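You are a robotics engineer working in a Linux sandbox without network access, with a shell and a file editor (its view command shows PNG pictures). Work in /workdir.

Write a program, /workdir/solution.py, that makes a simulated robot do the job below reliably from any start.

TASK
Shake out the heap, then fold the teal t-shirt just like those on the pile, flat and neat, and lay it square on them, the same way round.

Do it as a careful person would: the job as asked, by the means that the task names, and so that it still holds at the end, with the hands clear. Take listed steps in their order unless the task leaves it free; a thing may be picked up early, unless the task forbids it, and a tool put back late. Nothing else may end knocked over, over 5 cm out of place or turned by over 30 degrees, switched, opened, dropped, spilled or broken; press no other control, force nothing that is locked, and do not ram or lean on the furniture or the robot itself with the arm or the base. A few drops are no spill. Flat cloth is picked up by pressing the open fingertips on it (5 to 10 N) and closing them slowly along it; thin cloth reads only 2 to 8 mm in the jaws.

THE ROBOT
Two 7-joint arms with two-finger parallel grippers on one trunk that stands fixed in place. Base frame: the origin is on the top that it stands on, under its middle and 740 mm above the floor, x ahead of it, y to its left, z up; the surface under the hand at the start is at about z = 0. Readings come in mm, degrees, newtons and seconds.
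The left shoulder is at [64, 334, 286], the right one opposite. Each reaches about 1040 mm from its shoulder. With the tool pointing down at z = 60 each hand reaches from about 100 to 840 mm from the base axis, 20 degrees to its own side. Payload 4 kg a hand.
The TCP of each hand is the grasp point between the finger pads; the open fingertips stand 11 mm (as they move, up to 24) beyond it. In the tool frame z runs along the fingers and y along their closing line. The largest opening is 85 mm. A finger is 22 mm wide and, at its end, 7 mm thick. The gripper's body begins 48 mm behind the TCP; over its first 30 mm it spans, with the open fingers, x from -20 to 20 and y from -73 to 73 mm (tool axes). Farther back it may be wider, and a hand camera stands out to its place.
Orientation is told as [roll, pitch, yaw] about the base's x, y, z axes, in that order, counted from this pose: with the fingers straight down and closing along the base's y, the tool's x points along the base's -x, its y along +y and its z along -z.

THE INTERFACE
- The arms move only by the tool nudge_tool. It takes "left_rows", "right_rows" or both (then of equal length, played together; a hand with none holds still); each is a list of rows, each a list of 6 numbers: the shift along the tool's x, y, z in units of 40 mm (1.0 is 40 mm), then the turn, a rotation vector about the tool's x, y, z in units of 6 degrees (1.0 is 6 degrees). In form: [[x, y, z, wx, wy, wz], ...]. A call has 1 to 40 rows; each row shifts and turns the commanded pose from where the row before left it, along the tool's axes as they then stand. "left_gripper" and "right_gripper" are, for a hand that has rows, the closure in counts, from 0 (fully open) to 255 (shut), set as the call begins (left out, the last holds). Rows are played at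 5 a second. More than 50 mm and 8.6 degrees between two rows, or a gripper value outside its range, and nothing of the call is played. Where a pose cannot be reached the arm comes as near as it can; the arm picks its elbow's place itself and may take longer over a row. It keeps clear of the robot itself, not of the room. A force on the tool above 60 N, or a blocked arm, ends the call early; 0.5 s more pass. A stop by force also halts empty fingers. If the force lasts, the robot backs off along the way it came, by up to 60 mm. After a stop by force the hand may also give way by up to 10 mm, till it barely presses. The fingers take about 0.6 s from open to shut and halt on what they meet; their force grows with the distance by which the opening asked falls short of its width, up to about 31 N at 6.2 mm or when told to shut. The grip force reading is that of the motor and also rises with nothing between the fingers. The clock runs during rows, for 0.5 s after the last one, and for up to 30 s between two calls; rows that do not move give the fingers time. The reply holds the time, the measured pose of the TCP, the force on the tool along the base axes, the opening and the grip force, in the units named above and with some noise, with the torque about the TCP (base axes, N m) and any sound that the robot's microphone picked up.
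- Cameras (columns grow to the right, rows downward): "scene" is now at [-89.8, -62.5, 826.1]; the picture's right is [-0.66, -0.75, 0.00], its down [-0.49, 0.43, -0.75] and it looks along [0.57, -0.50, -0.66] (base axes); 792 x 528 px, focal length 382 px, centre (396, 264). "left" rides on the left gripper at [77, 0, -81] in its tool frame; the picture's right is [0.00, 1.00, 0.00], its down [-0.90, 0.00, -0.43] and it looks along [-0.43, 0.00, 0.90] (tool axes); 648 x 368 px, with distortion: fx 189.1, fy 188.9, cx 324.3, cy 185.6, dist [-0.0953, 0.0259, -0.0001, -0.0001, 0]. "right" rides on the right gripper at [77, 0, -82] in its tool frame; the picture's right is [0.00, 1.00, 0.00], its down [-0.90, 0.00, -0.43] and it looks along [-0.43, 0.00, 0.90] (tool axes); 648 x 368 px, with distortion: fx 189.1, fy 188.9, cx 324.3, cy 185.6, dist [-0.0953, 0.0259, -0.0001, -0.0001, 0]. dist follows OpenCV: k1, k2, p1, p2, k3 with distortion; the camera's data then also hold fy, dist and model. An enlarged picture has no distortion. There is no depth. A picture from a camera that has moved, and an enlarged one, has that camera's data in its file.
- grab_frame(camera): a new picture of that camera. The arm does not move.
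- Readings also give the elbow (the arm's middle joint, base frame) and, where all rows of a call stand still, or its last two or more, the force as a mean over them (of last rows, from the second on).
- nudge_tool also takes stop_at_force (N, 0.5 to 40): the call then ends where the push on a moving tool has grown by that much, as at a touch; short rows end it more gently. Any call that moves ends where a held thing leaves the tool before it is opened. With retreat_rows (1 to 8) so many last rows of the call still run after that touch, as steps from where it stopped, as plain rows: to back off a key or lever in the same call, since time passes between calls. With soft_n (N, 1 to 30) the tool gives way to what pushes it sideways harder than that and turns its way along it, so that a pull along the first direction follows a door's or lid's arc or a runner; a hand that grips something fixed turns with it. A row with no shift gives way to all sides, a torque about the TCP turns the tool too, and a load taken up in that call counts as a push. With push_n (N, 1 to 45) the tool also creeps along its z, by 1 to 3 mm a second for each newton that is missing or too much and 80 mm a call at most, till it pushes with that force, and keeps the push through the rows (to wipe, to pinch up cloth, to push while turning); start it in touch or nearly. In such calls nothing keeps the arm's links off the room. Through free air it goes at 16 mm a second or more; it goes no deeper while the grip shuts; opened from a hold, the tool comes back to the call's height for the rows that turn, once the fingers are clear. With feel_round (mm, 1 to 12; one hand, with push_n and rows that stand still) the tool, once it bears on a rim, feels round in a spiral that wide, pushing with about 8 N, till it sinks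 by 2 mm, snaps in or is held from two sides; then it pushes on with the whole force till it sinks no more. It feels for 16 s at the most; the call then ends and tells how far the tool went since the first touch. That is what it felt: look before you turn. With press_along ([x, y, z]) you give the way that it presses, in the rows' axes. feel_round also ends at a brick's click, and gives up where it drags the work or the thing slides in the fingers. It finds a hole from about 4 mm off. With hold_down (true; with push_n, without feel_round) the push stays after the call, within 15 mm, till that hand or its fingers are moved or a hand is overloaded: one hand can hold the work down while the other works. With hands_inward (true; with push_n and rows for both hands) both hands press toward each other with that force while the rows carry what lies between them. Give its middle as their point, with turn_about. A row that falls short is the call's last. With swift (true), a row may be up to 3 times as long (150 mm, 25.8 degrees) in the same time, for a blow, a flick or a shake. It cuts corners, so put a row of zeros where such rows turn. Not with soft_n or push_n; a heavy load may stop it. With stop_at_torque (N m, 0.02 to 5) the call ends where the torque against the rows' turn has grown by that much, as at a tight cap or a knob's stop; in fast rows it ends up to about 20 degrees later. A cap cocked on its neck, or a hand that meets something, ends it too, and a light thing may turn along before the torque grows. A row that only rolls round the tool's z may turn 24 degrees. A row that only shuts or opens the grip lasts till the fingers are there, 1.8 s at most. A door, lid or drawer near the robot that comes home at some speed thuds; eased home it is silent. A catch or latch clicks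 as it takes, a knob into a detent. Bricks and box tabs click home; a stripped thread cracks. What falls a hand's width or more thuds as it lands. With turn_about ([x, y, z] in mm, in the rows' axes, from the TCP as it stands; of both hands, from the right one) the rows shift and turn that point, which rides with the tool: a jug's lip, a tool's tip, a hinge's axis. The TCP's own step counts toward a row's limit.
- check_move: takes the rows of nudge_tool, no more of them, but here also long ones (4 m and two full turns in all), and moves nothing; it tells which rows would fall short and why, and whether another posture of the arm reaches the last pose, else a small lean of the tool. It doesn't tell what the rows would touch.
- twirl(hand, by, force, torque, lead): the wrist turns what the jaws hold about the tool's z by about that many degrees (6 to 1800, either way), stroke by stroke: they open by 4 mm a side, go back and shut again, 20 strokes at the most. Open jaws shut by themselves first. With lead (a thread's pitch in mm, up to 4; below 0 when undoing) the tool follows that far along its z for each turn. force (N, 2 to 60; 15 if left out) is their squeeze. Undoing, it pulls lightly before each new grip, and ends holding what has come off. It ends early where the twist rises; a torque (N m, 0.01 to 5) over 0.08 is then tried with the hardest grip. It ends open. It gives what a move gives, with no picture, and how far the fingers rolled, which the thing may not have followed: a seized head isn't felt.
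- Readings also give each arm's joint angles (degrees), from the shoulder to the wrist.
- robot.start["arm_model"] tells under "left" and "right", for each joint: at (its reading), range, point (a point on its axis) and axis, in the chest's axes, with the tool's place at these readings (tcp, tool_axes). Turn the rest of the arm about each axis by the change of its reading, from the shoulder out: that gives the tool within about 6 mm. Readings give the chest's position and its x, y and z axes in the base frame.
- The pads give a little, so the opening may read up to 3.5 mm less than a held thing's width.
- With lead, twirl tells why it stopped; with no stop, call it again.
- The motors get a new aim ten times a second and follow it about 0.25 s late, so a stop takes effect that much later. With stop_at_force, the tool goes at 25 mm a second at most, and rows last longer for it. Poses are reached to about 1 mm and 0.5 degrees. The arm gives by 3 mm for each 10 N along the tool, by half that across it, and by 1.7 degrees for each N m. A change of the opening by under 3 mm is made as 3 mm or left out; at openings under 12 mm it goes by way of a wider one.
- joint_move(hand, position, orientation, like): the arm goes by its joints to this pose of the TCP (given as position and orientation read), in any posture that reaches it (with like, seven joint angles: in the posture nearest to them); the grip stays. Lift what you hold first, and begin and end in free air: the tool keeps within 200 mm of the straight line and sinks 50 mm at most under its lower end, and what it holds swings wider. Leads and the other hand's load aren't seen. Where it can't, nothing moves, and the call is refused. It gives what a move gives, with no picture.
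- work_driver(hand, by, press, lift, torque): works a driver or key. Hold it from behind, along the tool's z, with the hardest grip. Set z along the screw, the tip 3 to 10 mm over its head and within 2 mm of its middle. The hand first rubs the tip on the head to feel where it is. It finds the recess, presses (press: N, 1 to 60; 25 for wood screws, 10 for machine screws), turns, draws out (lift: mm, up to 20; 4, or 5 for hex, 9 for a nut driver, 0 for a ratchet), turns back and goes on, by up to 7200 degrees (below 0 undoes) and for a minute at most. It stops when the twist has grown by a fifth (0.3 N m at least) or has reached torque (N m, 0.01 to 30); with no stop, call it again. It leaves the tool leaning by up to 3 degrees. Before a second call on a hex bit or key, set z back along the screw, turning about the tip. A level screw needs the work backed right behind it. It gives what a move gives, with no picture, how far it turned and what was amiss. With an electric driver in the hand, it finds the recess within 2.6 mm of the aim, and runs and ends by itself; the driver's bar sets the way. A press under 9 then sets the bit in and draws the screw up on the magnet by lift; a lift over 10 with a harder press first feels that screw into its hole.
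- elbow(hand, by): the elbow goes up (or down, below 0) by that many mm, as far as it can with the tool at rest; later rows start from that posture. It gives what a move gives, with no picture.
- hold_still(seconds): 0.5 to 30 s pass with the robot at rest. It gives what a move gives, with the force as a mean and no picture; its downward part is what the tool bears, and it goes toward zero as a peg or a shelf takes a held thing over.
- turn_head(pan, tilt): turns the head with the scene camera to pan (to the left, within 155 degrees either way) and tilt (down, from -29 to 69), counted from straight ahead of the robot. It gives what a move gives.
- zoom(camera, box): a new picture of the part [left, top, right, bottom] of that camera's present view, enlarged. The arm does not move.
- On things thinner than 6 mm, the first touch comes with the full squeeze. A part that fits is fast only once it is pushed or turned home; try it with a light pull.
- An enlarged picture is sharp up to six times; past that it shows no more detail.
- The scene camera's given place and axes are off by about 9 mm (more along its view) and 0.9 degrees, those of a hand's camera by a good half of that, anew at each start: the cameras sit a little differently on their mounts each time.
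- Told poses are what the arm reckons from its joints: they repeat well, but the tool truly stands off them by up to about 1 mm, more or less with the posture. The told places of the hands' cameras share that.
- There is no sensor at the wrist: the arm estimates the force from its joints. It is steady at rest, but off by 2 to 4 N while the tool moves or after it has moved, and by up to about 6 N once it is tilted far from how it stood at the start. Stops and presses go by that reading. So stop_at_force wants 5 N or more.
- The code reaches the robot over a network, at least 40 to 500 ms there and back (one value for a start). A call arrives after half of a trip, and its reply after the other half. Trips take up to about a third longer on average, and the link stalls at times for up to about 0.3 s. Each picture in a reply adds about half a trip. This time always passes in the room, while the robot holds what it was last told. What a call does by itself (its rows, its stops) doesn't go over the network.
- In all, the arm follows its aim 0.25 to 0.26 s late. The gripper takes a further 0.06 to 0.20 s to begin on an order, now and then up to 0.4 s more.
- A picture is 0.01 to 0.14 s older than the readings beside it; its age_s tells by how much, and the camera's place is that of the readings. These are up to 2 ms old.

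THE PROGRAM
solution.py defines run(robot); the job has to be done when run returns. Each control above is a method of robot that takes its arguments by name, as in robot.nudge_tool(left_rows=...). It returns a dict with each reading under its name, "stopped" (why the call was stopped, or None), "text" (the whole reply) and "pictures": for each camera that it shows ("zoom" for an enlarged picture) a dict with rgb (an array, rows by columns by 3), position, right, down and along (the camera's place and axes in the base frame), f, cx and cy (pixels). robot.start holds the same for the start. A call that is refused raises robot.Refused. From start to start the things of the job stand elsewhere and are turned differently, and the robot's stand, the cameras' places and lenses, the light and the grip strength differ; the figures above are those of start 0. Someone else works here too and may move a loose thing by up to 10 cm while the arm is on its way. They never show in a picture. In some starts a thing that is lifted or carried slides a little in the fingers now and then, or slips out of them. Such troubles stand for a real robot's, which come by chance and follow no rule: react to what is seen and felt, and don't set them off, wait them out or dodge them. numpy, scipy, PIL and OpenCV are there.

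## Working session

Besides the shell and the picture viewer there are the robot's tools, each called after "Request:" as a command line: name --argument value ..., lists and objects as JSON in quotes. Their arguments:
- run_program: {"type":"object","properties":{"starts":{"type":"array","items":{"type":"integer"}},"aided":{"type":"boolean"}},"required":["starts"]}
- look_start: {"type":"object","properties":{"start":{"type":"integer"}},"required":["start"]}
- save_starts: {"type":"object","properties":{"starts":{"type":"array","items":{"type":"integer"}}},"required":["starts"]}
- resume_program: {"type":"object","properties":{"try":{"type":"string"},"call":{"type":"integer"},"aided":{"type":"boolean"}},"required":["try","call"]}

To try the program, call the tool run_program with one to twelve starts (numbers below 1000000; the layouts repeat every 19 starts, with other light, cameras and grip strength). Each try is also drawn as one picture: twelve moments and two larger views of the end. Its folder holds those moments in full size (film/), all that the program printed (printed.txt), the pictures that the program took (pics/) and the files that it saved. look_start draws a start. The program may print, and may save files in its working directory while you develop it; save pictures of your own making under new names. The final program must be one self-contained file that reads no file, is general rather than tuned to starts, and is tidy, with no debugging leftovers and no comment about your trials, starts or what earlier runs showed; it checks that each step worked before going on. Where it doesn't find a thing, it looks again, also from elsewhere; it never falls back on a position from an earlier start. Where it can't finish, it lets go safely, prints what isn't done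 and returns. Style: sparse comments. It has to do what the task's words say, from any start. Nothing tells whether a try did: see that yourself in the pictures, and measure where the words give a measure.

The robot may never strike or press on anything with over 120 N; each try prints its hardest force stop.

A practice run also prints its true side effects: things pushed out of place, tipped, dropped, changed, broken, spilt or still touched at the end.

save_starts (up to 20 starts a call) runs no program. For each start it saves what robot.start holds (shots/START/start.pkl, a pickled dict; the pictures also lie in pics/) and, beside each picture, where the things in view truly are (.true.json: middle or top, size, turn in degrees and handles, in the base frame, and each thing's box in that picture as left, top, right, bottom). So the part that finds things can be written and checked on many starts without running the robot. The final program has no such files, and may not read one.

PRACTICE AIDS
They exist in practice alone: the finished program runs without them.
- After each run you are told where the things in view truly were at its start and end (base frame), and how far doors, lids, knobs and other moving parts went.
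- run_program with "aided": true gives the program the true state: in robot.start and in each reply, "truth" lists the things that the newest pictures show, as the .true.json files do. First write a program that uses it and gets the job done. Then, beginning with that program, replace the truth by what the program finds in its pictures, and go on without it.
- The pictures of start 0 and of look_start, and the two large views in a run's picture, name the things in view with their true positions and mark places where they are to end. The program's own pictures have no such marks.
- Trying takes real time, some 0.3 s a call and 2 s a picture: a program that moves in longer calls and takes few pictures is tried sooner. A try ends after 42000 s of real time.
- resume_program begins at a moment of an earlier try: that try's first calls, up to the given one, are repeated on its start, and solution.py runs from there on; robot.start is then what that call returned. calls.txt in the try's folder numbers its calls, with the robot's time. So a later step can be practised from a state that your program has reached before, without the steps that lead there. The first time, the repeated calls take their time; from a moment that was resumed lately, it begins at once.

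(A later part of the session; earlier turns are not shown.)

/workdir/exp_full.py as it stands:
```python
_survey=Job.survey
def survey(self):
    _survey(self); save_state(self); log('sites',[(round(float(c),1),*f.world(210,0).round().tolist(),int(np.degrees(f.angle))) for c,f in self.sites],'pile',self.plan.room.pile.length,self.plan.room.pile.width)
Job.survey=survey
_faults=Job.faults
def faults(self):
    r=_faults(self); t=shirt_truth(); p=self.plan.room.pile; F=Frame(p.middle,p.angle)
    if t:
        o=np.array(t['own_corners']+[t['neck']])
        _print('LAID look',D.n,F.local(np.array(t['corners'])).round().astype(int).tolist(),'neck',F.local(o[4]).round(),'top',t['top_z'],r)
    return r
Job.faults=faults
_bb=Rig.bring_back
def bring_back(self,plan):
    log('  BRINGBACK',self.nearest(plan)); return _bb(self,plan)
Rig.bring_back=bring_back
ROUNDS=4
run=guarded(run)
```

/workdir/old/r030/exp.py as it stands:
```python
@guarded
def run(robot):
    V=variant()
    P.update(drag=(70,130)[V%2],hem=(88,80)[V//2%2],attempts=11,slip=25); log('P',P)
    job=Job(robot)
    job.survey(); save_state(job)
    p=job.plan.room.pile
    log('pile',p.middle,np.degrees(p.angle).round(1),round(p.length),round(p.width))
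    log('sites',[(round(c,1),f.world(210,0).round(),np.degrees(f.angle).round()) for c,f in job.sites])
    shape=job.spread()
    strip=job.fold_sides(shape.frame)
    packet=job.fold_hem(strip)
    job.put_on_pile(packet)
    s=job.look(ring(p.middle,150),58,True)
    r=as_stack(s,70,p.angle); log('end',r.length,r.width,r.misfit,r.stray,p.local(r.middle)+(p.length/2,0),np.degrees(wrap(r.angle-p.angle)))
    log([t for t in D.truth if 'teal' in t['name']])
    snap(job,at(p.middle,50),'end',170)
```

```bash
cd /workdir && cat src/d_moves.py
```

```text
LENGTH, WIDTH, SLEEVE = 420.0, 314.0, np.array([320.0, 249.0])
OUTLINE = np.array([(0, 0), (0, 156), (253, 160), (245, 201), SLEEVE, (378, 150), (402, 100), (424, 50), (415, 20), (414, 0)], float)
PAIRS = (HANDS, HANDS[::-1])
CARRY = (10, 60, 35)
# Plays for a pinch, the best first, each with the mm by which a corner held that way falls short.
PINCHES = {(12, 25, 9): 0, PINCH: 14, (30, 45, 9): 14, (60, 45, 9): 0}
BEARABLE_FAULT = 1.0
FOLD_SPAN = 115.0


def both(pair, keys):
    """Goals from keys(side): the pair's first hand works on the side v > 0."""
    return {hand: keys(side) for hand, side in zip(pair, (1, -1))}


def above(key, rise=100.0):
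    return Key(key.tip + rise * UP, key.yaw)


def taking(key):
    return [above(key), key]


def leaving(key, way):
    """Keys that let go at key and stroke the pinched cloth flat along way."""
    end = Key(key.tip + at(way, 0), key.yaw, None, 80.0)
    return [key, end, above(end)]


def folding(start, end, yaw, height, pinch):
    """Keys that take an edge at start and turn it over to end."""
    keys = []
    for t, play in zip(np.linspace(0, np.pi, 7), (pinch, None, None, np.maximum(pinch, CARRY), None, None, np.maximum(pinch, PINCH))):
        z = 0.4 * norm(end - start) * np.sin(t) + (height + 1) * t / np.pi - 1
        keys.append(Key(at(start + (end - start) * (1 - np.cos(t)) / 2, z), yaw, play))
    return [above(keys[0])] + keys[:-1] + leaving(keys[-1], 45 * unit(end - start))


def laying(place, side, span, drop, stroke=5):
    """Keys that lay down what hangs by drop from two points; they end astride the place, with the cloth along its u."""
    v = side * span / 2
    return ([place.key(drop + 70, v, drop + 10, LOOSE), place.key(0.62 * drop, v, 0.5 * drop, LOOSE), place.key(70, v, 45)]
            + leaving(place.key(0, v, 8, SET_DOWN), -stroke * heading(place.angle)))


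def lifting(hold, point, side, span, drop, reach):
    u, v = hold.local(point)
    return taking(hold.key(u, v, -1, (25, 35, 9))) + [hold.key(u + 15, v, 90), hold.key(reach, side * span / 2, 0.9 * drop, LOOSE, 300.0)]


def hem_laying(site, side):
    return laying(site.moved(12), side, WIDTH - 30, LENGTH)


def shoulder_laying(site, side):
    return laying(site.moved(370, 0, np.pi), side, 270, 380)


def trailing(line):
    shakes = [line.key(u, 0, z, None, 520.0) for u, z in ((70, 440), (-50, 500), (70, 440), (-50, 500))]
    return [line.key(0, 0, 500, FREE)] + shakes + [line.key(20, 0, 440, LOOSE), line.key(280, 0, 190, LOOSE, 300.0), line.key(440, 0, 50)] + leaving(line.key(510, 0, 15, SET_DOWN), 30 * heading(line.angle))


def spreading(place, side, span):
    v = side * span / 2
    return [place.key(330, v, 400, LOOSE), place.key(400, v, 320), place.key(280, v, 210, LOOSE), place.key(110, v, 70)] + leaving(place.key(0, v, 12, (60, 50, 30)), -30 * heading(place.angle))


def side_folding(frame, side, u, v, end, height, pinch=PINCH):
    return folding(frame.world(u, side * v), frame.world(u, side * end), frame.angle + np.pi * (side < 0), height, pinch)


def hem_folding(hem, side, span=105, end=355, pinch=PINCH):
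    v = side * span / 2
    return [hem.key(12, v + 15 * side, 100)] + folding(hem.world(12, v), hem.world(end, v), hem.angle + np.pi / 2, 22, pinch)[1:]


def picking_up(fold, side):
    v = side * FOLD_SPAN / 2
    return [fold.key(8, v + 15 * side, 100), fold.key(8, v, 0, PINCH), fold.key(40, v, 110), fold.key(150, v, 300, LOOSE)]


def putting_down(fold, side, floor):
    """Keys that lay a folded shirt down. Its collar is drawn over the pile's edge, so that it does not curl under,
    and the grips are twisted inward till it lands, so that its flaps do not roll open."""
    v = side * FOLD_SPAN / 2
    return [fold.key(260, v, floor + 250, (25, 8, 50), 230.0, 20 * side), fold.key(250, v, floor + 203, None, 150.0),
            fold.key(135, v, floor + 132, (20, 5, 35), 150.0, 20 * side), fold.key(45, v, floor + 45, None, 130.0),
            fold.key(6, v, floor + 16, (15, 10, 25), 100.0, 5 * side), fold.key(-6, v, floor + 45, None, 80.0), fold.key(-10, v, floor + 115)]


def turning_over(pair, fold, goal, floor):
    """The two ends of the way of a folded shirt that is taken at its fold and laid on its other face."""
    return both(pair, lambda s: picking_up(fold, s)), both(pair[::-1], lambda s: putting_down(goal, s, floor))


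def dense(points, step=8.0):
    along = np.r_[0, np.cumsum(norm(np.diff(points, axis=0)))]
    return np.stack([np.interp(np.arange(0, along[-1], step), along, c) for c in points.T], -1)


def mirrored(half):
    return np.vstack([half, half[-2::-1] * (1, -1)])


HULL = dense(mirrored(OUTLINE[[0, 1, 4, 6, 7, 9]]), 35)


def crowding(plan, frame, points, edge=15.0, pile=25.0, robot=15.0):
    """How badly points (u, v) of a batch of frames come too near the table's edge, the pile or the robot's feet."""
    u, v = np.asarray(points, float).T
    xy = Frame(frame.origin[..., None, :], frame.angle[..., None]).world(u, v)
    return (excess(edge - plan.room.inside(xy), 15) + excess(pile - plan.room.from_pile(xy), 15) + excess(robot - plan.from_robot(xy), 15)).max(-1)


def patch(u0, u1, v):
    return [(a, b) for a in np.linspace(u0, u1, int((u1 - u0) / 55) + 2) for b in np.linspace(-v, v, int(v / 27) + 2)]


FOOTPRINT = np.vstack([HULL, mirrored(OUTLINE), patch(0, 410, 150)])


def search(plan, cost, low, high, count=6, size=1500):
    """A few well-spread points between low and high where cost (of a batch) is small."""
    low, high = np.array(low, float), np.array(high, float)
    x = plan.rng.random((size, len(low)))
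    for noise in (0.05, 0.025, 0.012, 0.005, None):
        c = cost(low + x * (high - low))
        seeds = []
        for i in np.argsort(c):
            if not seeds or np.abs(x[seeds] - x[i]).max(-1).min() > 0.06:
                seeds.append(i)
                if len(seeds) >= (count if noise is None else 4 * count):
                    break
        if noise is None:
            return [(c[i], low + x[i] * (high - low)) for i in seeds]
        x = np.vstack([x[seeds], np.clip(np.repeat(x[seeds], size // (8 * count), 0) + plan.rng.normal(0, noise, (len(seeds) * (size // (8 * count)), len(low))), 0, 1)])


def brushing(plan, goals, drop):
    """How badly cloth that hangs drop mm from the tips comes near the robot or leaves the table."""
    lines = [steps([3] * (len(keys) - 1)) @ np.stack(np.broadcast_arrays(*[k.tip for k in keys]), -2) for keys in goals.values()]
    tips = np.concatenate([lines[0] * t + lines[-1] * (1 - t) for t in np.linspace(0, 1, 4 * len(lines) - 3)], -2)
    xy, top = tips[..., :2], tips[..., 2]
    post = [np.stack([POST[1, 0] / POST[1, 2] * np.maximum(z, 0), 0 * z], -1) for z in (top, top - drop)]
    near = np.min([segment_distance(xy, *post) - 30] + [norm(xy - arm.shoulder[:2]) - 55 for arm in plan.arms.values()], 0)
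    return (excess(70 - near, 40) + excess(40 - plan.room.inside(xy), 80)).max(-1)


def bridge(starts, ends, x, long_way=False):
    """Joins two sets of keys by a bow; x holds its bulge (x, y, z) and extra turn at the middle."""
    a, b = np.array([k[-1].tip for k in starts.values()]), np.array([ends[h][0].tip for h in starts])
    da, db = a[0] - a[-1], b[0] - b[-1]
    turn = wrap(bearing(db) - bearing(da))
    turn -= 2 * np.pi * np.sign(turn) * long_way
    goals = {}
    for h, side in zip(starts, (0.5, -0.5)):
        first, last = starts[h][-1].yaw, ends[h][0].yaw
        fix = np.pi * round((first + turn - last) / np.pi)
        keys = []
        for t in (0.25, 0.5, 0.75):
            bow = 4 * t * (1 - t)
            line = at(heading(bearing(da) + t * turn + bow * x[..., 3]) * (norm(da) * (1 - t) + norm(db) * t), 0)
            play = (LOOSE if len(starts) == 2 else FREE) if t == 0.5 or abs(turn) > 1.5 else None
            keys.append(Key(a.mean(0) * (1 - t) + b.mean(0) * t + bow * x[..., :3] + side * line, first + t * (last + fix - first) + bow * x[..., 3], play, 300.0))
        goals[h] = starts[h] + keys + [Key(k.tip, k.yaw + fix, k.play, k.speed, k.twist * np.cos(fix)) for k in ends[h]]
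    return goals


def bridges(plan, starts, ends, drop, count=2):
    """The most promising ways from the keys starts to the keys ends, with their strain."""
    inner = {h: [Key(k[-1].tip, k[-1].yaw, LOOSE)] for h, k in starts.items()}, {h: [Key(k[0].tip, k[0].yaw, LOOSE)] for h, k in ends.items()}
    found = []
    for long_way in (False, True)[:len(starts)]:
        def cost(x):
            goals = bridge(*inner, x, long_way)
            return plan.strain(goals) + brushing(plan, goals, drop) + norm(x / (300, 300, 150, 1.2)) ** 2 + 2 * long_way
        found += [(c, bridge(starts, ends, x, long_way)) for c, x in search(plan, cost, (-500, -500, 0, -1), (500, 500, 120, 1), count, 200)]
    return sorted(found, key=lambda f: f[0])[:count]


def best_of(plan, options, enough=1.0, rounds=5):
    """Solves options (extra cost, goals) in their order till one is good enough. None if the arms can follow none."""
    best = None
    for extra, goals in options:
        if best and best.total < extra:
            continue
        solved = plan.solve(goals, rounds=rounds)
        solved.total = solved.cost + extra
        if solved.fault == 0 and (best is None or solved.total < best.total) and plan.foresee(solved) < BEARABLE_FAULT:
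            best = solved
        if best and best.total < extra + enough:
            break
    return best


def ring(middle, radius):
    return middle[:2] + radius * heading(np.arange(12) * np.pi / 6)


def wringing(starts, ends):
    """Cost of how far the cloth is carried and turned between two sets of keys."""
    a, b = np.array([k[-1].tip for k in starts.values()]), np.array([ends[h][0].tip for h in starts])
    return float(norm(a.mean(0) - b.mean(0)) / 600 + excess(abs(wrap(bearing(a[0] - a[-1]) - bearing(b[0] - b[-1]))) - 0.8, 1.0))


def frames(plan, cost, middle, reach, count=3, size=900):
    """Frames within reach of middle where cost (of a batch of frames) is small."""
    found = search(plan, lambda x: cost(Frame(x[:, :2], x[:, 2])), np.r_[middle - reach, -3.3], np.r_[middle + reach, 3.3], count, size)
    return [(c, Frame(x[:2], x[2])) for c, x in found]


def easiest(plan, keys):
    return np.min([plan.strain(both(pair, keys)) for pair in PAIRS], 0)


def trail_lines(plan, hand, site):
    def cost(middle):
        line = middle.moved(-280)
        ends = easiest(plan, lambda s: taking(line.key(280 + 240 * s, 0, 0, PINCH)))
        return (crowding(plan, line, patch(20, 550, 50), 60, 60, 50) + 0.5 * plan.strain({hand: trailing(line)}) + ends
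                + brushing(plan, {hand: trailing(line)[:6]}, 500) + (norm(middle.origin - site.world(210, 0)) / 250) ** 2)
    return [(c, f.moved(-280)) for c, f in frames(plan, cost, site.world(210, 0), 400, 2)]


def spread_places(plan, pair, span, site):
    def cost(middle):
        place = middle.moved(-160)
        goals = both(pair, lambda s: spreading(place, s, span))
        hem = easiest(plan, lambda s: taking(place.key(280, 140 * s, 0, PINCH)))
        return (crowding(plan, place, patch(0, 60, span / 2 + 15) + patch(60, 340, 170), 40, 45, 35) + 0.5 * plan.strain(goals) + hem
                + 0.3 * brushing(plan, goals, 300) + (norm(middle.origin - site.world(210, 0)) / 250) ** 2)
    return [(c, f.moved(-160)) for c, f in frames(plan, cost, site.world(210, 0), 400, 2)]


def site_cost(plan, middle, heap):
    """A quick guess at how bad a batch of frames (at the shirt's middle) is for folding."""
    site, pile, foot = middle.moved(-210), plan.room.pile, POST_FOOT.mean(0)
    sides = sum(np.min([plan.strain({h: side_folding(site, s, u, v, 215 - v, 10)}) for h in HANDS], 0) for s in (1, -1) for u, v in (SLEEVE, (20, 145)))
    across = sum(excess(min(norm(p - foot), 220) - segment_distance(foot, middle.origin, p), 80) for p in (pile.middle, heap))
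    return (crowding(plan, site, FOOTPRINT, 22, 40, 30) + 0.1 * crowding(plan, site, patch(-70, 0, 150) + patch(420, 490, 150), -120, 0, 0) + across
            + 0.4 * (sum(easiest(plan, lambda s: keys(site, s)) for keys in (hem_laying, shoulder_laying, hem_folding)) + sides)
            + easiest(plan, lambda s: picking_up(middle, s)) + excess(np.abs(wrap(pile.angle - site.angle - np.pi)) - 1.2, 1.5))


def best_sites(plan, heap):
    """Places to fold the shirt at, with their cost, that all later steps can be done from."""
    pile, sites = plan.room.pile, []
    for _ in range(4):
        for c, middle in frames(plan, lambda f: site_cost(plan, f, heap), np.zeros(2), 850, 16, 8000):
            site = middle.moved(-210)
            known = any(norm(site.origin - s.origin) < 60 and abs(wrap(site.angle - s.angle)) < 0.3 for _, s in sites)
            if len(sites) == 5 or c > 25 or known or (sites and norm(middle.origin - sites[0][1].world(210, 0)) > 400):
                continue
            tasks = [[(0.1 * strain, goals) for p in PAIRS for strain, goals in bridges(plan, *turning_over(p, site.moved(200), pile.fold, pile.height), 230)]]
            tasks += [[(0, both(p, lambda s: keys(site, s))) for p in PAIRS] for keys in (shoulder_laying, hem_folding)]
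            plans = list(itertools.takewhile(bool, (best_of(plan, sorted(t, key=lambda o: float(plan.strain(o[1])))) for t in tasks)))
            if len(plans) == len(tasks):
                sites.append((c + sum(p.total for p in plans), site))
        if len(sites) > 1:
            break
    if not sites:
        raise Failed("there is no room to fold the shirt")
    return sorted(sites, key=lambda s: s[0])
```

```bash
cd /workdir && cat src/e_rig.py src/f_shape.py; cat t_trail.py offl.py ed.py
```

```text
class Rig:
    """The robot, with the poses that its hands were last told."""

    def __init__(self, robot):
        self.robot = robot
        self.plan = Planner(robot.start)
        self.now = robot.start
        self.told = {h: self.pose(h) for h in HANDS}

    def pose(self, hand):
        return np.array(self.now[hand + "_position"], float), attitude(np.radians(self.now[hand + "_orientation"])[::-1])

    def joints(self, hand):
        return np.radians(self.now[hand + "_joint angles"])

    def tip(self, hand):
        return self.told[hand][0] + finger_offset(self.told[hand][1])

    def holds(self, hand):
        return 0.6 < self.now[hand + "_opening"] < 30

    def balls(self, hand):
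        return self.plan.arms[hand].balls(self.joints(hand))

    def call(self, name, **arguments):
        reply = getattr(self.robot, name)(**arguments)
        if "left_position" in reply:
            self.now = reply
        return reply

    def rows(self, hand, p, R):
        p, R = np.vstack([self.told[hand][0], p]), np.concatenate([self.told[hand][1][None], R])
        back = np.swapaxes(R[:-1], -1, -2)
        return np.hstack([(back @ np.diff(p, axis=0)[..., None])[..., 0] / 40, np.degrees(rotvec(back @ R[1:])) / 6])

    def play(self, poses, jaws=None, **options):
        """Plays poses (per hand, one a row). True if all were reached."""
        for i in range(0, len(next(iter(poses.values()))[0]), 40):
            part = {h: (p[i:i + 40], R[i:i + 40]) for h, (p, R) in poses.items()}
            rows = {h: self.rows(h, *part[h]) for h in part}
            arguments = {h + "_rows": r.round(5).tolist() for h, r in rows.items()}
            if any(norm(r[:, :3]).max() > 1.24 or norm(r[:, 3:]).max() > 1.42 for r in rows.values()):
                arguments["swift"] = True
            if jaws is not None:
                arguments.update({h + "_gripper": int(np.clip(round(255 - jaws * 3), 0, 255)) for h in part})
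            reached = not self.call("nudge_tool", **arguments, **options)["stopped"]
            for h, (p, R) in part.items():
                here, axes = self.pose(h)
                reached = reached and norm(here - p[-1]) < 15 and norm(rotvec(axes.T @ R[-1])) < 0.1
                self.told[h] = (p[-1], R[-1])
            if not reached:
                self.told.update({h: self.pose(h) for h in part})
                return False
        return True

    def sweep(self, ways, speed=230.0, **options):
        """Goes through finely spaced poses, with the hands in step."""
        spin_rate = np.clip(np.asarray(speed) / 28, 8, 16)
        times = np.max([np.maximum(norm(np.diff(p, axis=0)) * 5 / speed, np.degrees(norm(rotvec(np.swapaxes(R[:-1], -1, -2) @ R[1:]))) / spin_rate)
                        for p, R in ways.values()], 0)
        times = np.r_[0, np.cumsum(times + 1e-6)]
        n = int(np.ceil(times[-1]))
        s = np.interp(np.arange(1, n + 1) / n * times[-1], times, np.arange(len(times)))
        i = np.minimum(s.astype(int), len(times) - 2)
        f = (s - i)[:, None]
        return self.play({h: (p[i] * (1 - f) + p[i + 1] * f, R[i] @ rotmat(f * rotvec(np.swapaxes(R[i], -1, -2) @ R[i + 1])))
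                          for h, (p, R) in ways.items()}, **options)

    def glide(self, goals, speed=230.0, **options):
        """Leads the fingertips through points; goals holds per hand the points and their attitudes (or None)."""
        ways = {}
        for h, (tips, angles) in goals.items():
            tips, first = np.atleast_2d(tips), attitude_of(self.told[h][1])
            angles = np.tile(first, (len(tips), 1)) if angles is None else np.atleast_2d(angles)
            first[0] = angles[0, 0] + wrap(first[0] - angles[0, 0])
            along = steps([10] * len(tips))
            R = attitude(along @ np.vstack([first, angles]))
            ways[h] = along @ np.vstack([self.tip(h), tips]) - finger_offset(R), R
        return self.sweep(ways, np.repeat(np.broadcast_to(speed, len(tips)), 10), **options)

    def jaws(self, hands, opening, rows=3):
        creep = np.outer(np.arange(1, rows + 1) * 0.4, UP)
        return self.play({h: (self.told[h][0] + creep, np.tile(self.told[h][1], (rows, 1, 1))) for h in hands}, jaws=opening)

    def travel(self, hand, goal):
        """Takes a hand through free air to the posture goal."""
        arm = self.plan.arms[hand]
        for _ in range(2):
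            stops = self.plan.route(hand, self.joints(hand), goal, self.balls(OTHER[hand]))
            for q in [] if stops is None else stops:
                p, R = arm.forward(q)[:2]
                try:
                    self.call("joint_move", hand=hand, position=p.tolist(), like=np.degrees(q).tolist(),
                              orientation=np.degrees(attitude_of(R))[::-1].tolist())
                except self.robot.Refused:
                    break
                finally:
                    self.told[hand] = self.pose(hand)
                if np.degrees(np.abs(self.joints(hand) - q).max()) > 20:
                    break
            if np.degrees(np.abs(self.joints(hand) - goal).max()) <= 20 and norm(self.told[hand][0] - arm.forward(goal)[0]) < 15:
                return True
        return False

    def arrange(self, goals):
        """Takes the arms to their postures one by one; one makes way where the other is held up."""
        arms = self.plan.arms
        there = {h: np.abs(self.joints(h) - q).max() < 0.01 for h, q in goals.items()}
        for attempt in range(5):
            for h in sorted(goals, key=lambda h: -gap_between(arms[h].balls(goals[h]), self.balls(OTHER[h]))):
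                there[h] = there[h] or self.travel(h, goals[h])
            if all(there.values()):
                return
            held_up = [h for h in goals if not there[h]][attempt % 2 - 1 if not any(there.values()) else 0]
            mover = held_up if attempt in (1, 3) else OTHER[held_up]
            other = OTHER[mover]
            between = self.joints(other) + np.linspace(0, 1, 8)[:, None] * (goals[other] - self.joints(other))
            if self.travel(mover, self.plan.aside(mover, self.joints(mover), arms[other].balls(between), must=True)):
                there[mover] = False
        raise Failed("the arms found no way")

    def get_ready(self, plan):
        goals = {h: s.way[0] for h, s in plan.items()}
        for h, s in plan.items():
            if OTHER[h] not in goals:
                goals[OTHER[h]] = self.plan.aside(OTHER[h], self.joints(OTHER[h]), self.plan.arms[h].balls(s.way))
        self.arrange(goals)

    def pinch(self, plan, jaws):
        """Sets the fingers down at the second key and shuts them; an empty hand tries once more, further into the cloth."""
        try:
            self.get_ready(plan)
        except Failed:
            return False
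        hands = list(plan)
        for deeper in (0, 9):
            tips = {h: plan[h].tips[1] + at(deeper * heading(plan[h].keys[1].yaw - np.pi / 2), -deeper / 6) for h in hands}
            if not self.glide({h: (tips[h] + 30 * UP, plan[h].angles[1]) for h in hands}, 120.0, jaws=jaws + deeper):
                break
            self.glide({h: (tips[h], plan[h].angles[1]) for h in hands}, 40.0)
            self.jaws(hands, 0)
            hands = [h for h in plan if not self.holds(h)]
            if not hands:
                return True
        self.let_go(plan, jaws)
        return False

    def follow(self, plan):
        return self.glide({h: (s.tips, s.angles) for h, s in plan.items()}, [k.speed for k in next(iter(plan.values())).keys])

    def nearest(self, plan):
        return int(sum(norm(s.tips - self.tip(h)) for h, s in plan.items()).argmin())

    def lead(self, plan):
        """Carries on from the first key through the others, with one hand too. False if the arms are held up."""
        first, held = 1, sum(map(self.holds, plan))
        while held and not self.follow(plan.part(first, None)):
            before, held = held, sum(map(self.holds, plan))
            if held >= before:
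                return False
            first += self.nearest(plan.part(first, -1)) + 1 if first < plan.size - 1 else 0
        return True

    def revise(self, plan):
        """The plan from here on, made anew if the elbows have drifted so that it would hit something; None if there is none."""
        still, joints = self.balls(OTHER[next(iter(plan))]), {h: self.joints(h) for h in plan}
        begin = {h: (joints[h], attitude_of(self.told[h][1]), s.lean) for h, s in plan.items()}
        goals = {h: [Key(self.tip(h), s.keys[0].yaw, FREE)] + s.keys[1:] for h, s in plan.items()}
        on_way = all(norm(s.tips[0] - self.tip(h)) < 25 for h, s in plan.items())
        fault = self.plan.foresee(plan, joints, still) if on_way else np.inf
        for _ in range(3):
            if fault > 0:
                other = self.plan.solve(goals, begin, still)
                plan, fault = min((plan, fault), (other, self.plan.foresee(other, joints, still)), key=lambda o: o[1])
                log('  revise', on_way, fault)
        return plan if fault < 2 * BEARABLE_FAULT else None

    def let_go(self, plan, opening=26):
        """Opens the fingers and draws them back, by the plan's last two keys if they are near them."""
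        self.jaws(plan, opening)
        if all(norm(s.tips[-3] - self.tip(h)) < 20 for h, s in plan.items()) and self.follow(plan.part(-2, None)):
            return
        self.glide({h: (at(self.tip(h), max(self.tip(h)[2] + 1, 120)), None) for h in plan})

    def release(self):
        """Opens both hands and raises them clear of the table."""
        for h in HANDS:
            with contextlib.suppress(self.robot.Refused):
                self.jaws([h], 60)
                self.glide({h: (at(self.tip(h), max(self.tip(h)[2] + 1, 150)), None)})

    def bring_back(self, plan):
        """Takes what is held back to the plan's first key, as far as the arms can, and lets go."""
        here = self.nearest(plan.part(-2))
        back = self.revise(plan.part(here, None, -1)) if here else None
        if back:
            self.lead(back)
        self.let_go(plan)

    def perform(self, plan, jaws=34, pause=0, or_back=False):
        """Pinches at the second key, carries to the last but two and lets go. True if all went as planned.

        The way on is checked at the pinch and at the key pause; with or_back, a slip before that key ends the move too.
        """
        if not self.pinch(plan, jaws):
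            return False
        whole = rest = plan.part(1, None)
        for stop in [pause] * bool(pause) + [-3]:
            rest = self.revise(rest)
            if not rest or (or_back and not all(map(self.holds, plan))) or not self.lead(rest.part(stop + 1)):
                self.bring_back(whole)
                return False
            rest = rest.part(stop, None)
        done = all(map(self.holds, plan))
        self.let_go(rest)
        return done


def disc(radius):
    n = 2 * int(radius) + 1
    return cv2.getStructuringElement(cv2.MORPH_ELLIPSE, (n, n))


def pile_cover(pile, view, grid, z):
    """The cells that the pile covers or hides in a view's plane at height z."""
    eye = view.frame()[0]
    corners = pile.world(np.array([8, 8, -pile.length - 8, -pile.length - 8]), np.array([1, -1, -1, 1]) * (pile.width / 2 + 8))
    points = np.vstack([eye[:2] + (corners - eye[:2]) * (eye[2] - z) / (eye[2] - h) for h in (0, pile.height)])
    hull = cv2.convexHull(grid.index(points)[:, ::-1].round().astype(np.int32))
    return cv2.fillConvexPoly(np.zeros((grid.n, grid.n), np.uint8), hull, 1) > 0


class Sight:
    """A teal thing as it shows from above, on a plane at height z: the largest, or the one nearest to a point."""

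    def __init__(self, view, wood, room, middle, z, near=None, reach=440, cell=2.0):
        self.view, self.z = view, z
        self.grid = grid = Grid(middle, reach, cell)
        self.rgb, seen = view.top(grid, z)
        tint = tints(self.rgb)
        free = room.inside(grid.xy) > -30
        covered = pile_cover(room.pile, view, grid, z) if room.pile and near is None else np.zeros_like(free)
        teal = cv2.morphologyEx((is_teal(tint, wood) & free & ~covered).astype(np.uint8), cv2.MORPH_OPEN, disc(1))
        if teal.sum() * cell ** 2 < 5000:
            raise LookupError
        teal = cv2.dilate(teal, disc(5 / cell)) & (tint - wood > (0.35, 0.5)).all(-1) & ~covered
        light = self.rgb.mean(-1)
        around = cv2.morphologyEx(teal, cv2.MORPH_CLOSE, disc(40 / cell)) > 0
        pale = around & seen & ~covered & (tint[..., 1] - wood[1] > 0.3) & (light > 1.6 * np.median(light[teal > 0]))
        cloth = cv2.morphologyEx(teal | pale, cv2.MORPH_CLOSE, disc(2))
        _, labels, stats, centres = cv2.connectedComponentsWithStats(cloth)
        areas = stats[1:, cv2.CC_STAT_AREA] * cell ** 2
        merit = areas if near is None else -norm(centres[1:, ::-1] - grid.index(near)) - 1e4 * (areas < 5000)
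        self.mask = ndimage.binary_fill_holes(labels == 1 + merit.argmax())
        self.ink = pale & self.mask
        self.unknown = ~self.mask & (covered | (~seen & ~is_wood(tint, wood)))
        self.depth = grid.depth(self.mask)
        self.outline = grid.outline(self.mask)
        self.area, self.inked = self.mask.sum() * cell ** 2, self.ink.sum() * cell ** 2
        self.middle = grid.xy[self.mask].mean(0)
        self.blind = grid.read(cv2.dilate(self.unknown.astype(np.float32), disc(3)), self.outline) > 0.5

    def inset(self, xy):
        return self.grid.read(self.depth, xy)

    def tips(self, radius=36, blunt=0.44):
        """Points that stick out of the outline: place, way into the cloth, and share of cloth around them."""
        k = disc(radius / self.grid.cell).astype(np.float32)
        sums = [self.grid.read(cv2.filter2D(self.mask * w.astype(np.float32), -1, k / k.sum()), self.outline)
                for w in (np.ones_like(self.depth), self.grid.xy[..., 0], self.grid.xy[..., 1])]
        share, inward = sums[0], unit(np.stack(sums[1:], -1) / sums[0][:, None] - self.outline)
        lowest = ndimage.minimum_filter1d(share, int(radius / self.grid.cell) + 1, mode="wrap")
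        return [(self.outline[i], inward[i], share[i]) for i in np.flatnonzero((share == lowest) & (share < blunt) & ~self.blind)]

    def corners(self, frame, side):
        """The outermost points of the hem and of the sleeve on one side, each with a place to pinch it (as u, v)."""
        local, found = frame.local(self.outline), []
        for direction, low, high in (((-0.7, side), -60, 130), ((0.3, side), 220, 440)):
            i = (local @ unit(direction) - 3 * np.abs(local[:, 0] - local[:, 0].clip(low, high))).argmax()
            cloth = self.grid.xy[self.mask & (norm(self.grid.xy - self.outline[i]) < 40)]
            found.append((local[i], local[i] + 19 * unit(frame.local(cloth.mean(0)) - local[i])))
        return found

    def grip(self, point, inward, inset):
        """The first place on a line through point that lies by inset within the cloth."""
        line = point + np.arange(-20, 60)[:, None] * inward
        return line[(self.inset(line) >= inset).argmax()]

    def fit(self, frame, points, scales=(30, 9)):
        """The frame near the given one in which the points (u, v) lie on the outline."""
        x = np.r_[frame.world(230, 0), frame.angle]
        for scale in scales:
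            x = optimize.least_squares(lambda x: self.inset(Frame(x[:2], x[2]).moved(-230).world(*points.T)), x,
                                       loss="arctan", f_scale=scale, x_scale=(1, 1, 0.005), max_nfev=30).x
        return Frame(x[:2], x[2]).moved(-230)

    def slant(self, angle):
        """How far the lines of the print are turned from a direction."""
        dx, dy = np.gradient(cv2.GaussianBlur(self.ink.astype(np.float32), (0, 0), 1.5))
        return wrap(np.angle(((dx + 1j * dy) ** 4).sum()) - 4 * angle) / 4

    def side(self, frame, side, low, high):
        """How far the outline lies out from the frame's middle line on one side, between u = low and high."""
        u, v = frame.local(self.outline).T
        there = (u > low) & (u < high) & (v * side > 0)
        return np.median(v[there] * side) if there.any() else 0.0


def as_stack(sight, height, angle=None):
    """The seen thing as a folded shirt; without an angle, its print is taken to lie away from the collar."""
    (x, y), (a, b), turn = cv2.minAreaRect(sight.outline.astype(np.float32))
    middle, turn = np.array([x, y]), np.radians(turn)
    if angle is None:
        angle = bearing(middle - sight.grid.xy[sight.ink].mean(0)) if sight.inked > 300 else turn + np.pi / 2 * (b > a)
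    angle = turn + np.pi / 2 * np.round(wrap(angle - turn) / (np.pi / 2))
    for last in (False, False, True):
        u, v = Frame(middle, angle).local(sight.outline).T
        lines = np.array([np.polyfit(u[side], v[side], 1) for side in ((np.abs(u) < 0.7 * u.max()) & (v * s > 0) for s in (1, -1))])
        angle += 0 if last else np.arctan(lines[:, 0].mean())
    fold, collar = np.median(u[(np.abs(v) < 0.7 * v.max()) & (u < 0)]), np.percentile(u, 99)
    stack = Stack(Frame(middle, angle).world(collar, lines[:, 1].mean()), angle, collar - fold, lines[0, 1] - lines[1, 1], height)
    stack.misfit, stack.stray = np.abs(stack.distance(sight.outline)).mean(), stack.distance(sight.outline).max()
    stack.inked, stack.ink = sight.inked, Frame(stack.middle, angle).local(sight.grid.xy[sight.ink]).sum(0) / max(sight.ink.sum(), 1)
    return stack


class Pattern:
    """The spread shirt's outline, laid where it agrees best with what is seen (u from the hem to the collar)."""

    EDGE = dense(mirrored(OUTLINE), 6.0)
    INWARD = -left_of(unit(np.gradient(EDGE, axis=0)))

    def __init__(self, sight):
        self.frame = sight.fit(self.rough(sight), self.EDGE, [9])
        points = self.frame.world(*self.EDGE.T)
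        unseen = sight.blind[norm(points[:, None] - sight.outline).argmin(1)] & (sight.grid.read(sight.unknown.astype(np.float32), points) > 0.5)
        self.off = sight.inset(points) * ~unseen
        self.match = (np.abs(self.off) < 9).mean()
        self.face_up = (self.frame.local(sight.grid.xy[sight.ink])[:, 0] < 250).sum() * sight.grid.cell ** 2 > 250

    def rough(self, sight):
        grid, small, found = Grid(sight.middle, 440, 6.0), Grid((0, 0), 300, 6.0), []
        depth = sight.inset(grid.xy)
        rim = np.stack(np.gradient(depth, grid.cell), -1) * np.exp(-0.5 * (depth / 7) ** 2)[..., None]
        image = np.dstack([rim, depth > 0]).astype(np.float32)
        for angle in np.radians(np.arange(0, 360, 4)):
            frame, kernel = Frame((0, 0), angle).moved(-230), np.zeros((small.n, small.n, 3), np.float32)
            cells = small.index(frame.world(*self.EDGE.T)).round().astype(np.int32)
            kernel[..., 2] = 0.15 * cv2.fillPoly(np.zeros((small.n, small.n), np.uint8), [cells[:, ::-1].copy()], 1)
            np.add.at(kernel, (*cells.T, slice(2)), Frame((0, 0), angle).world(*self.INWARD.T))
            score = cv2.matchTemplate(image, kernel, cv2.TM_CCORR)
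            i = np.unravel_index(score.argmax(), score.shape)
            found.append((score[i], Frame(grid.xy[i] + 300, angle).moved(-230)))
        return max(found, key=lambda f: f[0])[1]

    def flaw(self, where=lambda u, v: u >= 0):
        """How far the seen outline is off the pattern at most."""
        return np.abs(self.off[where(*self.EDGE.T)]).max()

    def untidiness(self, patience=0):
        """The worst flaw as a share of what is bearable there; corners and sleeves get folded away."""
        u, v = np.abs(self.EDGE.T)
        bearable = np.select([u > 395, (u < 3) & (v < 110), u < 60, u < 230], [12, 18, 38, 22], 62) + 0.7 * patience
        return np.abs(self.off / bearable).max()

    def tucked(self, side):
        return self.flaw(lambda u, v: (u > 230) & (v * side > 120)) > 45
from t_pol import *
import sys
def job_at(d,n):
    i=int(d.split('start')[1])%19; s=loadlook('%s/look%02d.pkl'%(d,n)); j=Fake(i,s); j.plan.room=s.room
    j.sites=[(c,Frame(o,a)) for c,o,a in pickle.load(open(d+'/state.pkl','rb'))['sites']]; return j
if __name__=='__main__':
    j=job_at('runs/041_start242',4); P=j.plan
    _s=P.solve
    def solve(goals,*a,**k):
        r=_s(goals,*a,**k); h=next(iter(r)); s=r[h]; arm=P.arms[h]; f,_=P.judge(h,s.way,0); i=f.argmax()
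        print(' ',h,'fault %.1f'%r.fault,'strain %.1f'%P.strain(goals),'via',s.tips[4].round(),'line',s.tips[6,:2].round(),s.tips[-3,:2].round(),'worst %d/%d'%(i,len(f)),arm.forward(s.way[i])[0].round(),np.degrees(s.way[i]).round(),'free %.0f slack %.0f'%(P.clearance(h,arm.balls(s.way[i])),arm.slack(s.way[i])),'fs %.1f'%P.foresee(r)); return r
    P.solve=solve
    for _ in range(2): print(j.trail())
import glob,json,pickle,time,os
def log(*a): print(*a)
for f in sorted(glob.glob('/workdir/src/[a-y]_*.py')): exec(compile(open(f).read(),f,'exec'))
np.set_printoptions(precision=1,suppress=True,linewidth=170)
def loadpic(path):
    p=json.load(open(path[:-4]+'.json')); p['rgb']=cv2.imread(path)[:,:,::-1].copy(); return p
def startof(i): return pickle.load(open(f'/workdir/shots/{i%19}/start.pkl','rb'))
def show(im): return np.ascontiguousarray(np.clip(im,0,255).astype('u1')[::-1,::-1,::-1])
def pix(grid,xy): 
    i=grid.n-1-grid.index(np.asarray(xy,float)); return np.round(i[...,::-1]).astype(np.int32)
def tile(ims,cols,out='v/a.png'):
    ims=list(ims)
    while len(ims)%cols: ims.append(ims[0]*0)
    cv2.imwrite(out,np.vstack([np.hstack(ims[i:i+cols]) for i in range(0,len(ims),cols)]))
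def layout(i):
    i%=19
    P=Planner(startof(i)); P.room=Room(*pickle.load(open('/workdir/rooms.pkl','rb'))[i])
    x,y,a=pickle.load(open('/workdir/piles.pkl','rb'))[0][i]; a=np.radians(a)
    P.room.pile=Stack(np.array([x,y])+107.5*heading(a),a,215,175,42)
    return P
def base_map(P,g):
    r=P.room
    im=np.zeros((g.n,g.n,3))+40
    im[r.inside(g.xy)>0]=(170,130,90); im[r.from_wall(g.xy)<0]=(120,120,120)
    im[P.from_robot(g.xy)<0]=(0,0,0); im[r.from_pile(g.xy)<0]=(0,120,130)
    if r.pile: im[norm(g.xy-r.pile.origin)<20]=(255,0,0)
    return show(im)
def draw_arms(im,g,P,qs):
    B=[(b,r,h) for h,q in qs.items() for b,r in zip(P.arms[h].balls(q),Arm.RADII)]
    for b,r,h in sorted(B,key=lambda t:t[0][2]):
        c=int(80+b[2]/4); col=(c,c//3,c//3) if h=='left' else (c//3,c//3,c)
        cv2.circle(im,tuple(pix(g,b[:2]).tolist()),int(r/g.cell),col,-1); cv2.circle(im,tuple(pix(g,b[:2]).tolist()),int(r/g.cell),(0,0,0),1)
    return im
def loadlook(f):
    L=pickle.load(open(f,'rb')); room=Room(*L['room'][0])
    if L['room'][1]: room.pile=Stack(*L['room'][1])
    v=View(L['pic'],L['cam'],L['mounts'],L['balls'])
    s=Sight(v,L['wood'],room,L['mid'],L['z'],L['mid'] if L['pile'] else None)
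    t=[t for t in L['truth'] or [] if t['name']=='teal t-shirt']
    s.truth=t[0] if t else None; s.L=L; s.room=room
    return s
def lookim(s,reach=300,size=380,label='',marks=True):
    g=Grid(s.middle,reach,2*reach/size); rgb,_=s.view.top(g,s.z)
    im=show(rgb*min(2.2,95/np.median(s.rgb[s.mask].mean(-1))))
    if marks:
        if s.truth:
            for k,c in enumerate(s.truth['own_corners']+[s.truth['neck']]): cv2.circle(im,tuple(pix(g,c[:2]).tolist()),3,((0,0,255),(0,0,255),(0,255,255),(0,255,255),(255,0,255))[k],-1)
        for p in pix(g,s.outline[::6]): 
            if 0<=p[0]<g.n and 0<=p[1]<g.n: im[p[1],p[0]]=(255,255,255)
    cv2.putText(im,label,(3,14),0,0.5,(0,255,255),1)
    return im,g
import re
def sub(f,a,b):
    f='/workdir/src/'+f; s=open(f).read(); assert s.count(a)==1,(f,a,s.count(a)); open(f,'w').write(s.replace(a,b))
def between(f,a,b,new):
    f='/workdir/src/'+f; s=open(f).read(); assert s.count(a)==1,(f,a,s.count(a)); i=s.index(a); j=s.index(b,i+1) if b else len(s); open(f,'w').write(s[:i]+new+s[j:])
```

```bash
cd /workdir && cp exp_full.py exp.py && cat t_pol.py | head -30; cat seq.sh lg.sh; ./seq.sh runs/041_* 2>&1 | cut -c1-900
```

```text
from offl import *
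def log(*a): print(*a)
class Fake(Job):
    def __init__(s,i,sight):
        s.plan=layout(i); s.sight=sight; s.size=np.array([229.,189]); s.rig=s
        s.sites=[(c,Frame(o,a)) for c,o,a in pickle.load(open('sites.pkl','rb'))[i]]
    def perform(s,plan,*a): print('   perform cost %.1f'%plan.cost,*['%s %s>%s'%(h[0],x.tips[1].round(),x.tips[-3].round()) for h,x in plan.items()]); s.last=plan; return True
    def find(s,*a): pass
if __name__=='__main__':
  for i,k in ((3,7),(3,6),(0,6),(5,9),(7,6),(2,9),(2,5),(14,6),(3,9)):
    s=loadlook('runs/030_start%d/look%02d.pkl'%(i,k)); j=Fake(i,s); t=time.time(); print(i,k)
    if s.area>75000:
        sh=Pattern(s); tr=[]; print(' ',sh.match,sh.untidiness(),sh.face_up,j.rehang(sh,tr),tr,time.time()-t)
        if (i,k)==(3,7):
            print(bool(j.foldable(sh.frame)))
            try: j.fold_sides(sh.frame)
            except Spoilt as e: print(e)
    elif (i,k)==(3,9):
        try: j.fold_hem(as_stack(s,20,np.radians(-14)))
        except Spoilt as e: print(e)
    else: print(j.stretch(),j.trail(),time.time()-t)
#!/bin/bash
for d in "$@"; do echo "== ${d#runs/} $(grep -m1 ' P ' $d/log.txt | tr -d "',{}" | sed 's/ *[0-9]* P//;s/ ok.*//' | cut -c1-170)"
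grep -E "try edge|> (trail|stretch|turn_in|fold_hem|put_on|take_back|free_sleeve)|pattern|done False|< [^f]|< fold|stopped|short|LEANT|refused|SPOILT|FAULTS|LOST|BRINGBACK" $d/log.txt | sed -E 's/^ *[0-9]+ +//; s/pattern match ([0-9.]+) untidy ([0-9.]+).*up (.).*/[m\1 u\2 \3]/; s/try edge (-?[0-9]) flip (.).*/e\1\2/; s/^> ([a-z_]+).*/\1/; s/^(short|stopped|refused|LEANT).*/\1!/; s/^< ([a-z_]+) False.*/x/; s/done False.*/FAIL/' | tr '\n' ' '; echo; done
#!/bin/bash
for d in "$@"; do echo "== $d"; sed 's/np.float64//g;s/array//g' $d/log.txt | cut -c1-260; done
== 041_start228 
trail stretch trail stretch [m0.58 u9.8 T] e1T x e3T [m0.82 u0.8 F] free_sleeve x turn_in turn_in fold_hem put_on_pile FAULTS [] 
== 041_start229 
trail stretch [m0.50 u8.5 T] e-1T x e-1F [m0.90 u0.7 T] e1T [m0.98 u0.4 F] free_sleeve x e1F [m0.93 u0.5 F] free_sleeve turn_in turn_in fold_hem put_on_pile BRINGBACK 6 stopped! short! FAIL x SPOILT the shirt did not fold up neatly trail stretch trail stretch [m0.59 u10.8 F] e-1F [m0.58 u5.6 F] e3F [m0.90 u0.5 F] free_sleeve turn_in turn_in fold_hem put_on_pile FAULTS ['it is larger than those on the pile'] take_back trail trail stretch [m0.54 u11.0 F] e-1F [m0.54 u8.0 F] e3F [m0.97 u0.8 T] e1T x e-1T x e1F x e-1F x e2T x e3T [m0.61 u5.3 F] e2F [m0.79 u0.9 F] free_sleeve x short! BRINGBACK 8 FAIL stretch FAIL [m0.32 u11.3 F] trail stretch [m0.69 u9.2 F] e1F x e3F [m0.91 u0.5 F] free_sleeve x e1F x e-1F x e1T x e-1T x e2F x e3F [m0.88 u0.8 F] free_sleeve turn_in SPOILT a side is out of reach [m0.88 u0.8 F] e1F x e-1F x e1T x e-1T x e2F x e3F [m0.69 u2.3 F] e2F x e1F x e-1F x e2T x e1T x e
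== 041_start230 
trail [m0.43 u13.7 F] e3F [m0.67 u3.4 F] e2F [m0.79 u0.9 F] free_sleeve [m0.90 u0.8 F] free_sleeve [m0.95 u0.7 F] turn_in turn_in fold_hem put_on_pile FAULTS ['it is larger than those on the pile'] take_back trail trail [m0.37 u14.6 F] stretch [m0.48 u9.3 F] e-1F [m0.56 u7.8 T] e3T [m0.77 u1.1 F] e1F [m0.88 u1.2 F] e-1F [m0.86 u1.3 F] e3F [m0.85 u0.7 F] free_sleeve [m0.92 u0.5 F] free_sleeve turn_in turn_in fold_hem put_on_pile FAULTS [] 
== 041_start232 
trail stretch [m0.61 u9.9 F] e-1F x e3F [m0.97 u0.6 F] free_sleeve turn_in SPOILT a side did not fold straight [m0.63 u2.7 F] e-1F [m0.95 u0.5 F] free_sleeve turn_in turn_in SPOILT a side did not fold straight trail stretch trail stretch [m0.59 u6.6 T] e1T x e3T [m0.81 u1.1 F] e1F [m0.87 u0.9 F] free_sleeve x turn_in turn_in fold_hem refused! refused! refused! refused! refused! refused! refused! refused! refused! refused! FAIL x SPOILT the shirt did not fold up neatly trail stretch [m0.45 u10.1 F] e1F x e1T x trail stretch [m0.26 u10.7 T] trail stretch [m0.33 u11.0 T] trail stretch [m0.66 u9.1 F] e-1F [m0.64 u2.4 F] e3F [m0.87 u0.5 F] free_sleeve turn_in turn_in SPOILT a side did not fold straight 
== 041_start233 
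trail stretch [m0.63 u9.3 F] e2F [m0.81 u0.8 F] free_sleeve [m0.88 u1.0 F] free_sleeve [m0.90 u1.4 F] e-1F [m0.89 u1.4 F] e3F [m0.90 u0.5 F] turn_in FAIL x turn_in turn_in fold_hem put_on_pile FAULTS ['it is larger than those on the pile', 'something sticks out'] take_back trail trail stretch [m0.55 u7.0 F] e1F [m0.85 u0.9 F] free_sleeve turn_in turn_in fold_hem put_on_pile FAULTS ['it is not square on the pile'] take_back trail trail stretch trail stretch trail stretch [m0.31 u8.8 F] trail stretch trail stretch trail stretch trail BRINGBACK 5 short! stopped! short! FAIL stretch x trail stretch trail stretch [m0.29 u7.4 F] trail stretch [m0.29 u9.4 T] trail stretch [m0.45 u13.1 T] e2T [m0.47 u2.7 F] e2F [m0.60 u1.6 F] e1F SPOILT the shirt could not be spread out flat [m0.84 u1.2 F] e-1F [m0.73 u2.5 F] e3F [m0.86 u1.4 F] e1F [m0.95 u0.3 F] free_sleeve turn_in SPOILT a side did not fold st
== 041_start234 
trail stretch [m0.75 u9.7 T] e2T [m0.97 u0.6 F] free_sleeve turn_in SPOILT a side did not fold straight [m0.55 u6.0 F] e-1F [m1.00 u0.6 F] free_sleeve turn_in turn_in fold_hem put_on_pile FAULTS [] 
== 041_start236 
trail stretch [m0.64 u9.5 T] e1T [m0.49 u4.6 F] e3F [m0.86 u1.2 F] e1F [m0.89 u0.5 F] free_sleeve turn_in turn_in fold_hem put_on_pile FAULTS [] 
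== 041_start237 
trail stretch [m0.66 u8.8 T] e1T x e3T [m0.88 u0.8 F] free_sleeve [m0.94 u0.5 F] free_sleeve turn_in turn_in SPOILT a side did not fold straight trail [m0.38 u4.3 F] stretch [m0.46 u6.6 F] e3F [m0.86 u1.3 F] e-1F x e1F [m0.86 u1.3 F] e-1F [m0.89 u0.9 F] free_sleeve turn_in turn_in fold_hem put_on_pile FAULTS ['it is larger than those on the pile', 'something sticks out'] take_back trail trail stretch [m0.50 u10.5 F] e1F x e3F [m0.76 u0.8 T] e1T x e-1T x e1F [m0.91 u0.5 T] e-1T stopped! short! FAIL [m0.36 u8.3 F] stretch [m0.47 u9.6 F] e3F [m0.85 u1.2 F] e-1F x e1F [m0.87 u1.1 F] e-1F refused! [m0.90 u0.8 F] free_sleeve turn_in turn_in fold_hem put_on_pile FAULTS ['it is larger than those on the pile', 'something sticks out'] take_back trail trail stretch trail stretch [m0.36 u13.8 F] trail stretch [m0.62 u9.2 T] e1T x e3T [m0.76 u0.9 F] free_sleeve [m0.77 u1.2 F] e1F x e3F [m0.84 u0.7 F]
== 041_start239 
trail stretch stopped! short! [m0.58 u10.2 F] e-1F [m0.75 u1.6 F] e3F [m0.73 u2.9 F] e2F [m0.85 u0.9 F] free_sleeve [m0.90 u0.8 F] free_sleeve [m0.99 u0.4 F] turn_in turn_in fold_hem put_on_pile FAULTS [] 
== 041_start241 
trail stretch [m0.54 u9.4 T] e1T x e3T [m0.70 u3.8 F] e2F [m0.80 u1.0 F] e-1F x e1F x e-1T x e1T [m0.93 u0.9 T] e1T [m0.86 u0.6 F] free_sleeve turn_in turn_in fold_hem put_on_pile FAULTS [] 
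== 041_start242 
trail x stretch x trail x stretch x trail x stretch x trail x stretch x trail x stretch x trail x stretch x trail x stretch x trail x stretch x trail x stretch x trail x stretch x trail x stretch x trail x stretch x trail x stretch x trail x stretch x trail refused! stretch [m0.69 u9.5 F] e2F [m0.79 u0.9 F] free_sleeve [m0.90 u0.9 F] free_sleeve [m0.94 u0.7 F] turn_in SPOILT a side did not fold straight [m0.63 u2.8 F] e-1F [m0.99 u0.3 F] free_sleeve turn_in turn_in fold_hem SPOILT the shirt did not fold up neatly trail stretch [m0.60 u5.8 F] e1F [m0.89 u0.7 F] free_sleeve turn_in turn_in fold_hem put_on_pile FAULTS ['it is larger than those on the pile'] take_back trail trail stretch [m0.30 u12.7 T] trail stretch trail stretch [m0.44 u9.1 T] e1T [m0.56 u3.6 F] e-1F [m0.66 u3.2 F] e2F [m0.63 u1.9 F] e2F [m0.67 u1.2 F] e1F [m0.74 u1.1 F] e3F [m0.74 u2.5 F] e2F [m0.83 u0.8 F] free_sleeve [m
== 041_start244 
trail x stretch x trail x stretch x trail x stretch x trail x stretch x trail x stretch x trail x stretch x trail x stretch x trail x stretch x trail x stretch x trail x stretch x trail x stretch x trail x stretch x trail x stretch x trail x stretch x trail x stretch x trail stretch [m0.59 u10.1 F] e2F [m0.85 u0.7 F] free_sleeve [m0.91 u0.5 F] free_sleeve turn_in turn_in fold_hem put_on_pile FAULTS ['something sticks out'] take_back trail trail BRINGBACK 5 FAIL stretch x trail BRINGBACK 5 short! stopped! short! FAIL stretch x trail stretch x trail stretch x trail stretch [m0.43 u11.5 F] e3F [m0.86 u0.6 F] free_sleeve turn_in turn_in fold_hem put_on_pile FAULTS ['something sticks out', 'its front is not smooth'] take_back trail trail [m0.36 u9.9 F] stretch [m0.38 u10.1 T] trail stretch [m0.60 u5.4 F] e2F [m0.52 u1.6 T] e1T [m0.94 u0.4 F] free_sleeve turn_in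 turn_in fold_hem put_on_pile FA
```

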